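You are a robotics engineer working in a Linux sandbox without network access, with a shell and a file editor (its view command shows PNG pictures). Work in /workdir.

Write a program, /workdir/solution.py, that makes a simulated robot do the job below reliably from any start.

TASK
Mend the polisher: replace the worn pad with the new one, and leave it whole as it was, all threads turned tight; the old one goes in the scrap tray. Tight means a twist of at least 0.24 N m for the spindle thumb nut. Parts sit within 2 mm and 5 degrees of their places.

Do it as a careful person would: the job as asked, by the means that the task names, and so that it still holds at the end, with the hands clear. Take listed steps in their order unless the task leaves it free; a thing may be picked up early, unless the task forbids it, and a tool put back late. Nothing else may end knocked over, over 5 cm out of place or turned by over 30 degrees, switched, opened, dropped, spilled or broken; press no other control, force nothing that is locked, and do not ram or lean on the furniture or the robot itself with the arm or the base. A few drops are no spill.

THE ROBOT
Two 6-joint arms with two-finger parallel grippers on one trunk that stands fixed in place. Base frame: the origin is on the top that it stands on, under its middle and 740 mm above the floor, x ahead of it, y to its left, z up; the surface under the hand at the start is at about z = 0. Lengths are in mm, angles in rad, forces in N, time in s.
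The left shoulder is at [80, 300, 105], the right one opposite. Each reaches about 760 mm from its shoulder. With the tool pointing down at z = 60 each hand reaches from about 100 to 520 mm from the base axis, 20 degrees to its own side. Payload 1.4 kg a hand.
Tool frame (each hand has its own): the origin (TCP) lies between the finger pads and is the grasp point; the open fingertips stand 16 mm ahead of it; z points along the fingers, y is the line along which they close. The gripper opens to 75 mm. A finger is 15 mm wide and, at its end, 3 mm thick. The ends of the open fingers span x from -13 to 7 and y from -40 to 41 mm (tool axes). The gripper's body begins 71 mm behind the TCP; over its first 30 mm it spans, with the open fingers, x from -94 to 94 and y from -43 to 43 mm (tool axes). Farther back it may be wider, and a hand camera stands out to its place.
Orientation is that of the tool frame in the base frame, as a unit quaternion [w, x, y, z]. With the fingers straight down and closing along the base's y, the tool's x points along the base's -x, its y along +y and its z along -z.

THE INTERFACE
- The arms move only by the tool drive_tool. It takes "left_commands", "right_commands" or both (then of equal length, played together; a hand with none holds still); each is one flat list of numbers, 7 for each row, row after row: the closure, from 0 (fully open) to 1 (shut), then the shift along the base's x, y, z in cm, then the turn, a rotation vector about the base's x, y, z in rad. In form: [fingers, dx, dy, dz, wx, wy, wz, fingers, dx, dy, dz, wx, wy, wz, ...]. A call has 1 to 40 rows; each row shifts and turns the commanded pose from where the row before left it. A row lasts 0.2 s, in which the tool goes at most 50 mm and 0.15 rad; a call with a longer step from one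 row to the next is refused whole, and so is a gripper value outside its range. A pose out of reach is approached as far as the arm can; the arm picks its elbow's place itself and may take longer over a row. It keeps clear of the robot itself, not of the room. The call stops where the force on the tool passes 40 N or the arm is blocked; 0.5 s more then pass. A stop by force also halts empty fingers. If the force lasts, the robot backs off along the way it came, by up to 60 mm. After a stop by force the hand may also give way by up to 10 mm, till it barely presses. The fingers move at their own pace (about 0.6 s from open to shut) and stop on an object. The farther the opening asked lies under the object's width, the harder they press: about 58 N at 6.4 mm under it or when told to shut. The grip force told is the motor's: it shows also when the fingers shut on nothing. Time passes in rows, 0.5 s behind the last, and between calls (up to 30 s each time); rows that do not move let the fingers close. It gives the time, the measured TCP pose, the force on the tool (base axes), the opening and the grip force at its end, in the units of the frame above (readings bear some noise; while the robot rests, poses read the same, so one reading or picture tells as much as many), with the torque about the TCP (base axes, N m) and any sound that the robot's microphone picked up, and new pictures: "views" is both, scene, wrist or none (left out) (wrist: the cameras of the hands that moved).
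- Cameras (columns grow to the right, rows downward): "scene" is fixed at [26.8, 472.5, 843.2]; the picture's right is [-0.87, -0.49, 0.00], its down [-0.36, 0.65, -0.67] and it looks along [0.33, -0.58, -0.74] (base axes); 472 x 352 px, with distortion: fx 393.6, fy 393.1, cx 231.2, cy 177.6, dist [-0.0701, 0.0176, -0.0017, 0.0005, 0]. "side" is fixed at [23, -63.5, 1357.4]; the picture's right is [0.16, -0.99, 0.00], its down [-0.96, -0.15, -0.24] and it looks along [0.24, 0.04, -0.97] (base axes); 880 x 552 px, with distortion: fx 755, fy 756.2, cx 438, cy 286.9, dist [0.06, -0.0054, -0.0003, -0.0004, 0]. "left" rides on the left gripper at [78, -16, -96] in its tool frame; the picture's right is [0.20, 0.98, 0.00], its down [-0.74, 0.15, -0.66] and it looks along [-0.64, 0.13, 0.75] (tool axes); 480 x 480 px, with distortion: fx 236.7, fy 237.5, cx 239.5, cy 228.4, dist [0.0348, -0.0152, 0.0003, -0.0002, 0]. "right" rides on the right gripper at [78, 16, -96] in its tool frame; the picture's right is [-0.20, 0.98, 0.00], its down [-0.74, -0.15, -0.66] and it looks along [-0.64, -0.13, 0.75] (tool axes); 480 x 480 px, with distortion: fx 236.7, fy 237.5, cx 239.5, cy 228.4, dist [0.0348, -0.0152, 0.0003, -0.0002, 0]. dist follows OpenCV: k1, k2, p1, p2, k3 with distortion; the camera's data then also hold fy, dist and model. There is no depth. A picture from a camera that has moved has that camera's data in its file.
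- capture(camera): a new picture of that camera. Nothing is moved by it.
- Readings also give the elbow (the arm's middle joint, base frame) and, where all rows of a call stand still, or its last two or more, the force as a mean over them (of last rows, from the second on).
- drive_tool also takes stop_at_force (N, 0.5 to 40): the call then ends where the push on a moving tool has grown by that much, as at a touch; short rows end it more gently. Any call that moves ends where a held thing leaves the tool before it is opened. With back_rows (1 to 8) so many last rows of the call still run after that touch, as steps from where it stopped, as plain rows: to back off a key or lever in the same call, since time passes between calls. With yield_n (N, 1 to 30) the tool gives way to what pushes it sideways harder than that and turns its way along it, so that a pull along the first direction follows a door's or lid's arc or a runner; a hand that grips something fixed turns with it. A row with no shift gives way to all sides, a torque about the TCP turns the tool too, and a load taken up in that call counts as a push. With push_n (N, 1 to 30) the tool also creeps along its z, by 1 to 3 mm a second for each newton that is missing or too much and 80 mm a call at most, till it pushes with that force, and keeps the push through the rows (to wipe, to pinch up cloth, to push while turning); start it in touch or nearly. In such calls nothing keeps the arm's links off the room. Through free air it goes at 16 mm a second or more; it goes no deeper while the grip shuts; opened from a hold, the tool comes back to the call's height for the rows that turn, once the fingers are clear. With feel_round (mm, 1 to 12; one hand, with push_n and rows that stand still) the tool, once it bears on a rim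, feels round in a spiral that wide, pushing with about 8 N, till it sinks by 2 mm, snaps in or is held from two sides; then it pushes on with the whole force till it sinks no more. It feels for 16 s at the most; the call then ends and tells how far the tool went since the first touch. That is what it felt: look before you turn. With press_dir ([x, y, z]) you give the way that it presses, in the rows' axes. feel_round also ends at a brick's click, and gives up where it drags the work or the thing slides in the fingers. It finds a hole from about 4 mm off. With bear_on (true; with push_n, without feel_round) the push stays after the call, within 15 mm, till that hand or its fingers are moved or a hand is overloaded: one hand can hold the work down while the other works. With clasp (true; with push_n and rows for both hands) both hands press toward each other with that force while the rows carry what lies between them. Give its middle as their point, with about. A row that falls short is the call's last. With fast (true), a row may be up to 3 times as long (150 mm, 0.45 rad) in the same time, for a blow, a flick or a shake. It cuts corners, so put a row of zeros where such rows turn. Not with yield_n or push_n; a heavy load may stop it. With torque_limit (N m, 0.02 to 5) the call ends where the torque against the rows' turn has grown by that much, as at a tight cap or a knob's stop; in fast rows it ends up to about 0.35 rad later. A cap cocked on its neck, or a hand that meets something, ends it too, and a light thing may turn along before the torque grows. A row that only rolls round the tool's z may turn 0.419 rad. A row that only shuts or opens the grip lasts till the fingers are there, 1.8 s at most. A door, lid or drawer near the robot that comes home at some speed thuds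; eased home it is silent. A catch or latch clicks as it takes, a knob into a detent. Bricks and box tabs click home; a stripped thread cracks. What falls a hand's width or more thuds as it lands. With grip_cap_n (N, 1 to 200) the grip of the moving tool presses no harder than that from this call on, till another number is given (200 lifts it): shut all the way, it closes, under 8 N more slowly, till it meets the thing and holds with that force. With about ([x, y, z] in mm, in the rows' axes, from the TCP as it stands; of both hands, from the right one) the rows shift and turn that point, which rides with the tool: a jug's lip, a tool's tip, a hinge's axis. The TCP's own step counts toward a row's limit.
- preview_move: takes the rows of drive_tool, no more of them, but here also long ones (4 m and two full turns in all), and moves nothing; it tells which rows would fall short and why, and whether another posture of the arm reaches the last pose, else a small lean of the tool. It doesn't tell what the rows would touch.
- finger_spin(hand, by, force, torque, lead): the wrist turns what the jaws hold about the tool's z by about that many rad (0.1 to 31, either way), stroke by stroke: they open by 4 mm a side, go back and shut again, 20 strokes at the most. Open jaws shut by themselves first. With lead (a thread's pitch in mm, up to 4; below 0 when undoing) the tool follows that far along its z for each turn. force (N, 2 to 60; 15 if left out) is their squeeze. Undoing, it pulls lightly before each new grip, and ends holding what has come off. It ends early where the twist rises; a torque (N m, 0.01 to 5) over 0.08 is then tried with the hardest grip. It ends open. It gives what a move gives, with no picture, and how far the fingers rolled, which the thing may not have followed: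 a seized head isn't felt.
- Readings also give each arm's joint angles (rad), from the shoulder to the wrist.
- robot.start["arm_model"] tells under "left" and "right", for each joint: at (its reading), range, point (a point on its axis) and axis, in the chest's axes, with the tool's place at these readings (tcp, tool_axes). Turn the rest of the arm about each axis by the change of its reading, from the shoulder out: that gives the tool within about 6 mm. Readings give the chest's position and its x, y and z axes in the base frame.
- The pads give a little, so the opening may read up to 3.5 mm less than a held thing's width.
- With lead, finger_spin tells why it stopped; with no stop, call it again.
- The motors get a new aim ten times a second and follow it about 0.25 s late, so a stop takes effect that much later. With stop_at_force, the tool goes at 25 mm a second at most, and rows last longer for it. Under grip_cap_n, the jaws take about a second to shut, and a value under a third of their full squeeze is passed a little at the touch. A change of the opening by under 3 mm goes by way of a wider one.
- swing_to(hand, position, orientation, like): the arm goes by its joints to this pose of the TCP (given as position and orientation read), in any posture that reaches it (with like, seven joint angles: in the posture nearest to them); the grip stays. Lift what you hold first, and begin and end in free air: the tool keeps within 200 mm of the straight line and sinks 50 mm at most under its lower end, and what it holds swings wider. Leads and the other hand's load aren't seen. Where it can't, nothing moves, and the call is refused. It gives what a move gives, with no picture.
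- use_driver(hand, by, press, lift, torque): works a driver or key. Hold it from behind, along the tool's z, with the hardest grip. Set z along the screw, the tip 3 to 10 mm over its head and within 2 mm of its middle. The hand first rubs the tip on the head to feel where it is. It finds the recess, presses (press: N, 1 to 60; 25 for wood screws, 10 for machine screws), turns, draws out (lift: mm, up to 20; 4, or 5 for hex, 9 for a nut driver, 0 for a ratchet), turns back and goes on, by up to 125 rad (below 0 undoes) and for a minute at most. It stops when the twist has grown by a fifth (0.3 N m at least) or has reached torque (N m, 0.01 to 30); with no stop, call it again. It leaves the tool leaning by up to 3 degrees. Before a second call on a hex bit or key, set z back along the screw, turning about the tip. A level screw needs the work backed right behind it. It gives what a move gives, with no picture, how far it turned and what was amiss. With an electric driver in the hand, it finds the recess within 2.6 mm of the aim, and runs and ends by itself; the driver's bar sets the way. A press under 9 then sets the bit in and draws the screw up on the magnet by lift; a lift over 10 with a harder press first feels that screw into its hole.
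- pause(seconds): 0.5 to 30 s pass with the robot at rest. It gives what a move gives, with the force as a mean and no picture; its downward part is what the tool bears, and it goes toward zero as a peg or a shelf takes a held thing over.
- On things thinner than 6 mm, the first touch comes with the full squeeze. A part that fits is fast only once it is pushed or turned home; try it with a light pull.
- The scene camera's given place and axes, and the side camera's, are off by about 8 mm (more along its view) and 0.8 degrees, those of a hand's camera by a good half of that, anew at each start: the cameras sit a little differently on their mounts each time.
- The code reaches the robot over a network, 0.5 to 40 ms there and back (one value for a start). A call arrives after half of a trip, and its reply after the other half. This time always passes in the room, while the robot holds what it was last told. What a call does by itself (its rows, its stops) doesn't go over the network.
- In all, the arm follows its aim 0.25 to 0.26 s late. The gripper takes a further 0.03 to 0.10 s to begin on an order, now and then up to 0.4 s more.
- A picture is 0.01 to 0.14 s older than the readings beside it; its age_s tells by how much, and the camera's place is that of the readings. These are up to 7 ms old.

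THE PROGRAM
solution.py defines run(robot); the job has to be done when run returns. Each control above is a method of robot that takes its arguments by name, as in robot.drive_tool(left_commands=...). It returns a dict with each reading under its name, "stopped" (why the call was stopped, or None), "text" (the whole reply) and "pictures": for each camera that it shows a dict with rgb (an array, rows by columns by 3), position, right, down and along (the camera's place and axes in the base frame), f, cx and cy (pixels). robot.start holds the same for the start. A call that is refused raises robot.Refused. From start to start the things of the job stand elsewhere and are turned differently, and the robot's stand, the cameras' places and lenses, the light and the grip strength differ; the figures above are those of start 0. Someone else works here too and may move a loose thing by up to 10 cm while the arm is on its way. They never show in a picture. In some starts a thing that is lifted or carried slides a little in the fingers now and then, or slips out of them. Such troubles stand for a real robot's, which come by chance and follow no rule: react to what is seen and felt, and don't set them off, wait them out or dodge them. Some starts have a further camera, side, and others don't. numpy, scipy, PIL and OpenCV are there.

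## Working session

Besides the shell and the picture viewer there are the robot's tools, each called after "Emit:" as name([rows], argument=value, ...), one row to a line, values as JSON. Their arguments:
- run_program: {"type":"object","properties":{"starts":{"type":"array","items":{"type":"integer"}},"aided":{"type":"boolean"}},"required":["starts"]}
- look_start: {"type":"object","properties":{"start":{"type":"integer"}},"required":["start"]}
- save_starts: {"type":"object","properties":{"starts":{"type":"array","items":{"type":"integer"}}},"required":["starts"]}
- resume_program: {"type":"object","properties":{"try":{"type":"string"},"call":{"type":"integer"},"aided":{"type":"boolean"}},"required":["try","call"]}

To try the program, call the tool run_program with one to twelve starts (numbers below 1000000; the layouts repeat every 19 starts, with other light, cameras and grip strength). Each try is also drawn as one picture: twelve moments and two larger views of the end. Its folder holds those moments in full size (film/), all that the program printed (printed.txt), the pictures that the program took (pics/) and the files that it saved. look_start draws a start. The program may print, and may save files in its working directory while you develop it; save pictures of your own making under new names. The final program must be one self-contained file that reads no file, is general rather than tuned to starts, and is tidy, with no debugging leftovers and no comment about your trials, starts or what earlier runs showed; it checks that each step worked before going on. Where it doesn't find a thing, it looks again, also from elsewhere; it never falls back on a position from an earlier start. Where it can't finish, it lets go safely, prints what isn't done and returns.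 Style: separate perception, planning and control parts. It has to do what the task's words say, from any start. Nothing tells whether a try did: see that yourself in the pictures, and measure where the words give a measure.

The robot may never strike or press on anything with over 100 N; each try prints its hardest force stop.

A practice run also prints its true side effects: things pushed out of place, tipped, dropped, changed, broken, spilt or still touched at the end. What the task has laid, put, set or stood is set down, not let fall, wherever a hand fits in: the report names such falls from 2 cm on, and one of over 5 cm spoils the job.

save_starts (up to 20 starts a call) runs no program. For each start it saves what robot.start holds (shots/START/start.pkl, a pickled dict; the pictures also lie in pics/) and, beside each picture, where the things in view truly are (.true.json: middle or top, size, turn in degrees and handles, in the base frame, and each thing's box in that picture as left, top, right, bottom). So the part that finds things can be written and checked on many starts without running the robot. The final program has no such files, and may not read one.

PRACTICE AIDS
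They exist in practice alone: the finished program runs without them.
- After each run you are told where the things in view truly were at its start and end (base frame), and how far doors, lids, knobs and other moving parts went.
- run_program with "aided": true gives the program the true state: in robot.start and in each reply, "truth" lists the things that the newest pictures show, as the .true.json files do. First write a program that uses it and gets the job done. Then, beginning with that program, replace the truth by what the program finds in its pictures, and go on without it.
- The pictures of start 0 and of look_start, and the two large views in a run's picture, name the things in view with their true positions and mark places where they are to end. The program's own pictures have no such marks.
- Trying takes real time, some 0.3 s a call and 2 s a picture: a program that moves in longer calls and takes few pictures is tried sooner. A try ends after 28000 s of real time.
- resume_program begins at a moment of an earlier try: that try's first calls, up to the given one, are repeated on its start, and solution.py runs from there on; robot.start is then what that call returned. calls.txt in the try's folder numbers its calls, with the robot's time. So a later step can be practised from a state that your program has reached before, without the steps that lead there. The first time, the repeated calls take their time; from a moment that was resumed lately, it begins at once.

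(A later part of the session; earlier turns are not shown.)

```bash
cd /workdir && cmp solution.py dev/solution_022.py && cmp solution.py runs/023_start324/solution.py && echo "solution.py = tested build" && cat runs/02[23]_start*/printed.txt | sort | uniq -c
```

```text
solution.py = tested build
     23 The polisher is mended.
      3 Trying again: the clamp flange slipped out of the fingers.
```

View /workdir/runs/023_start324/film.png

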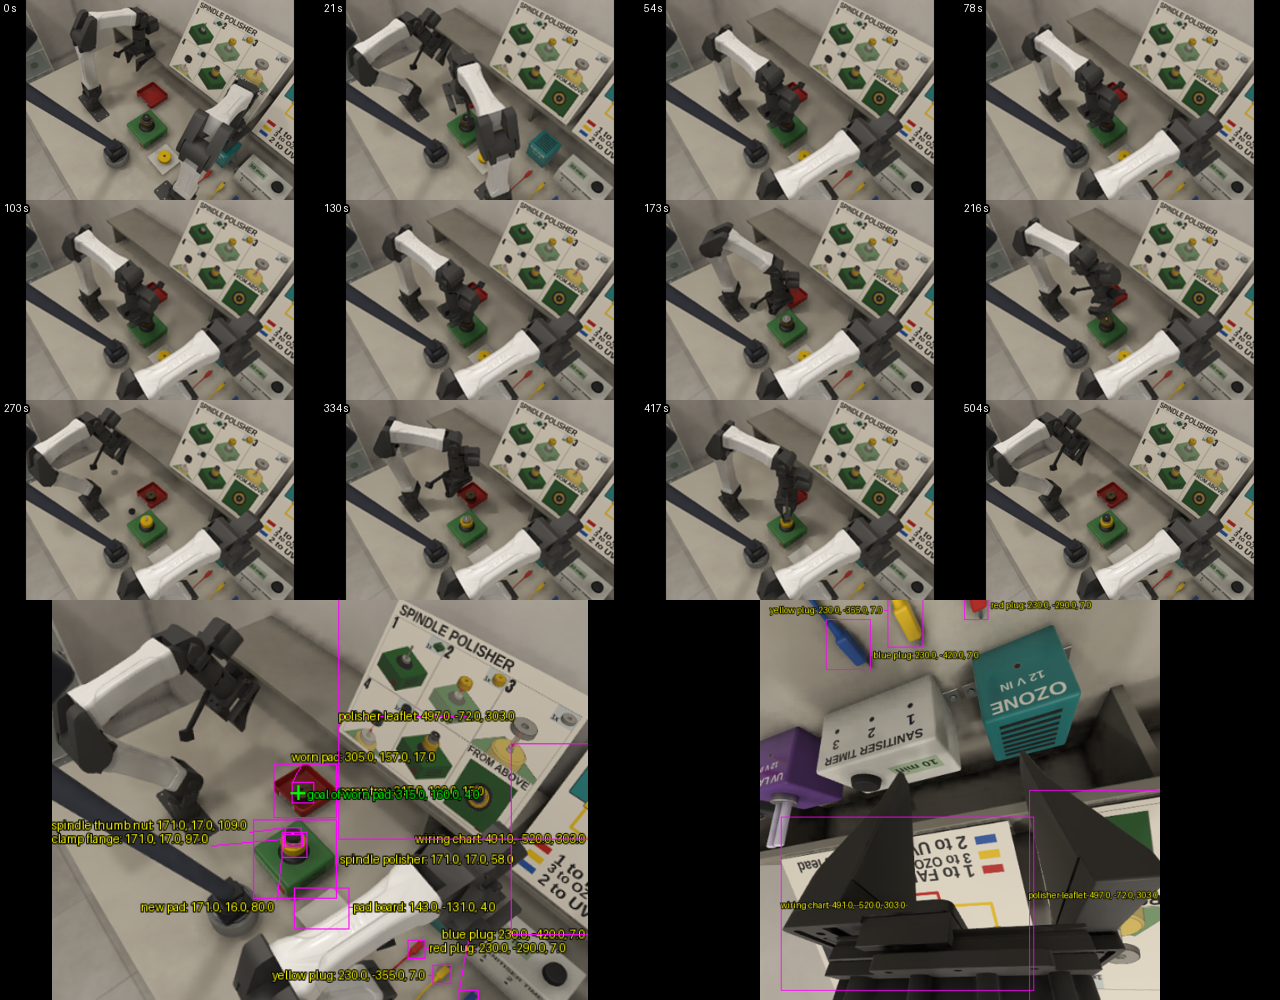

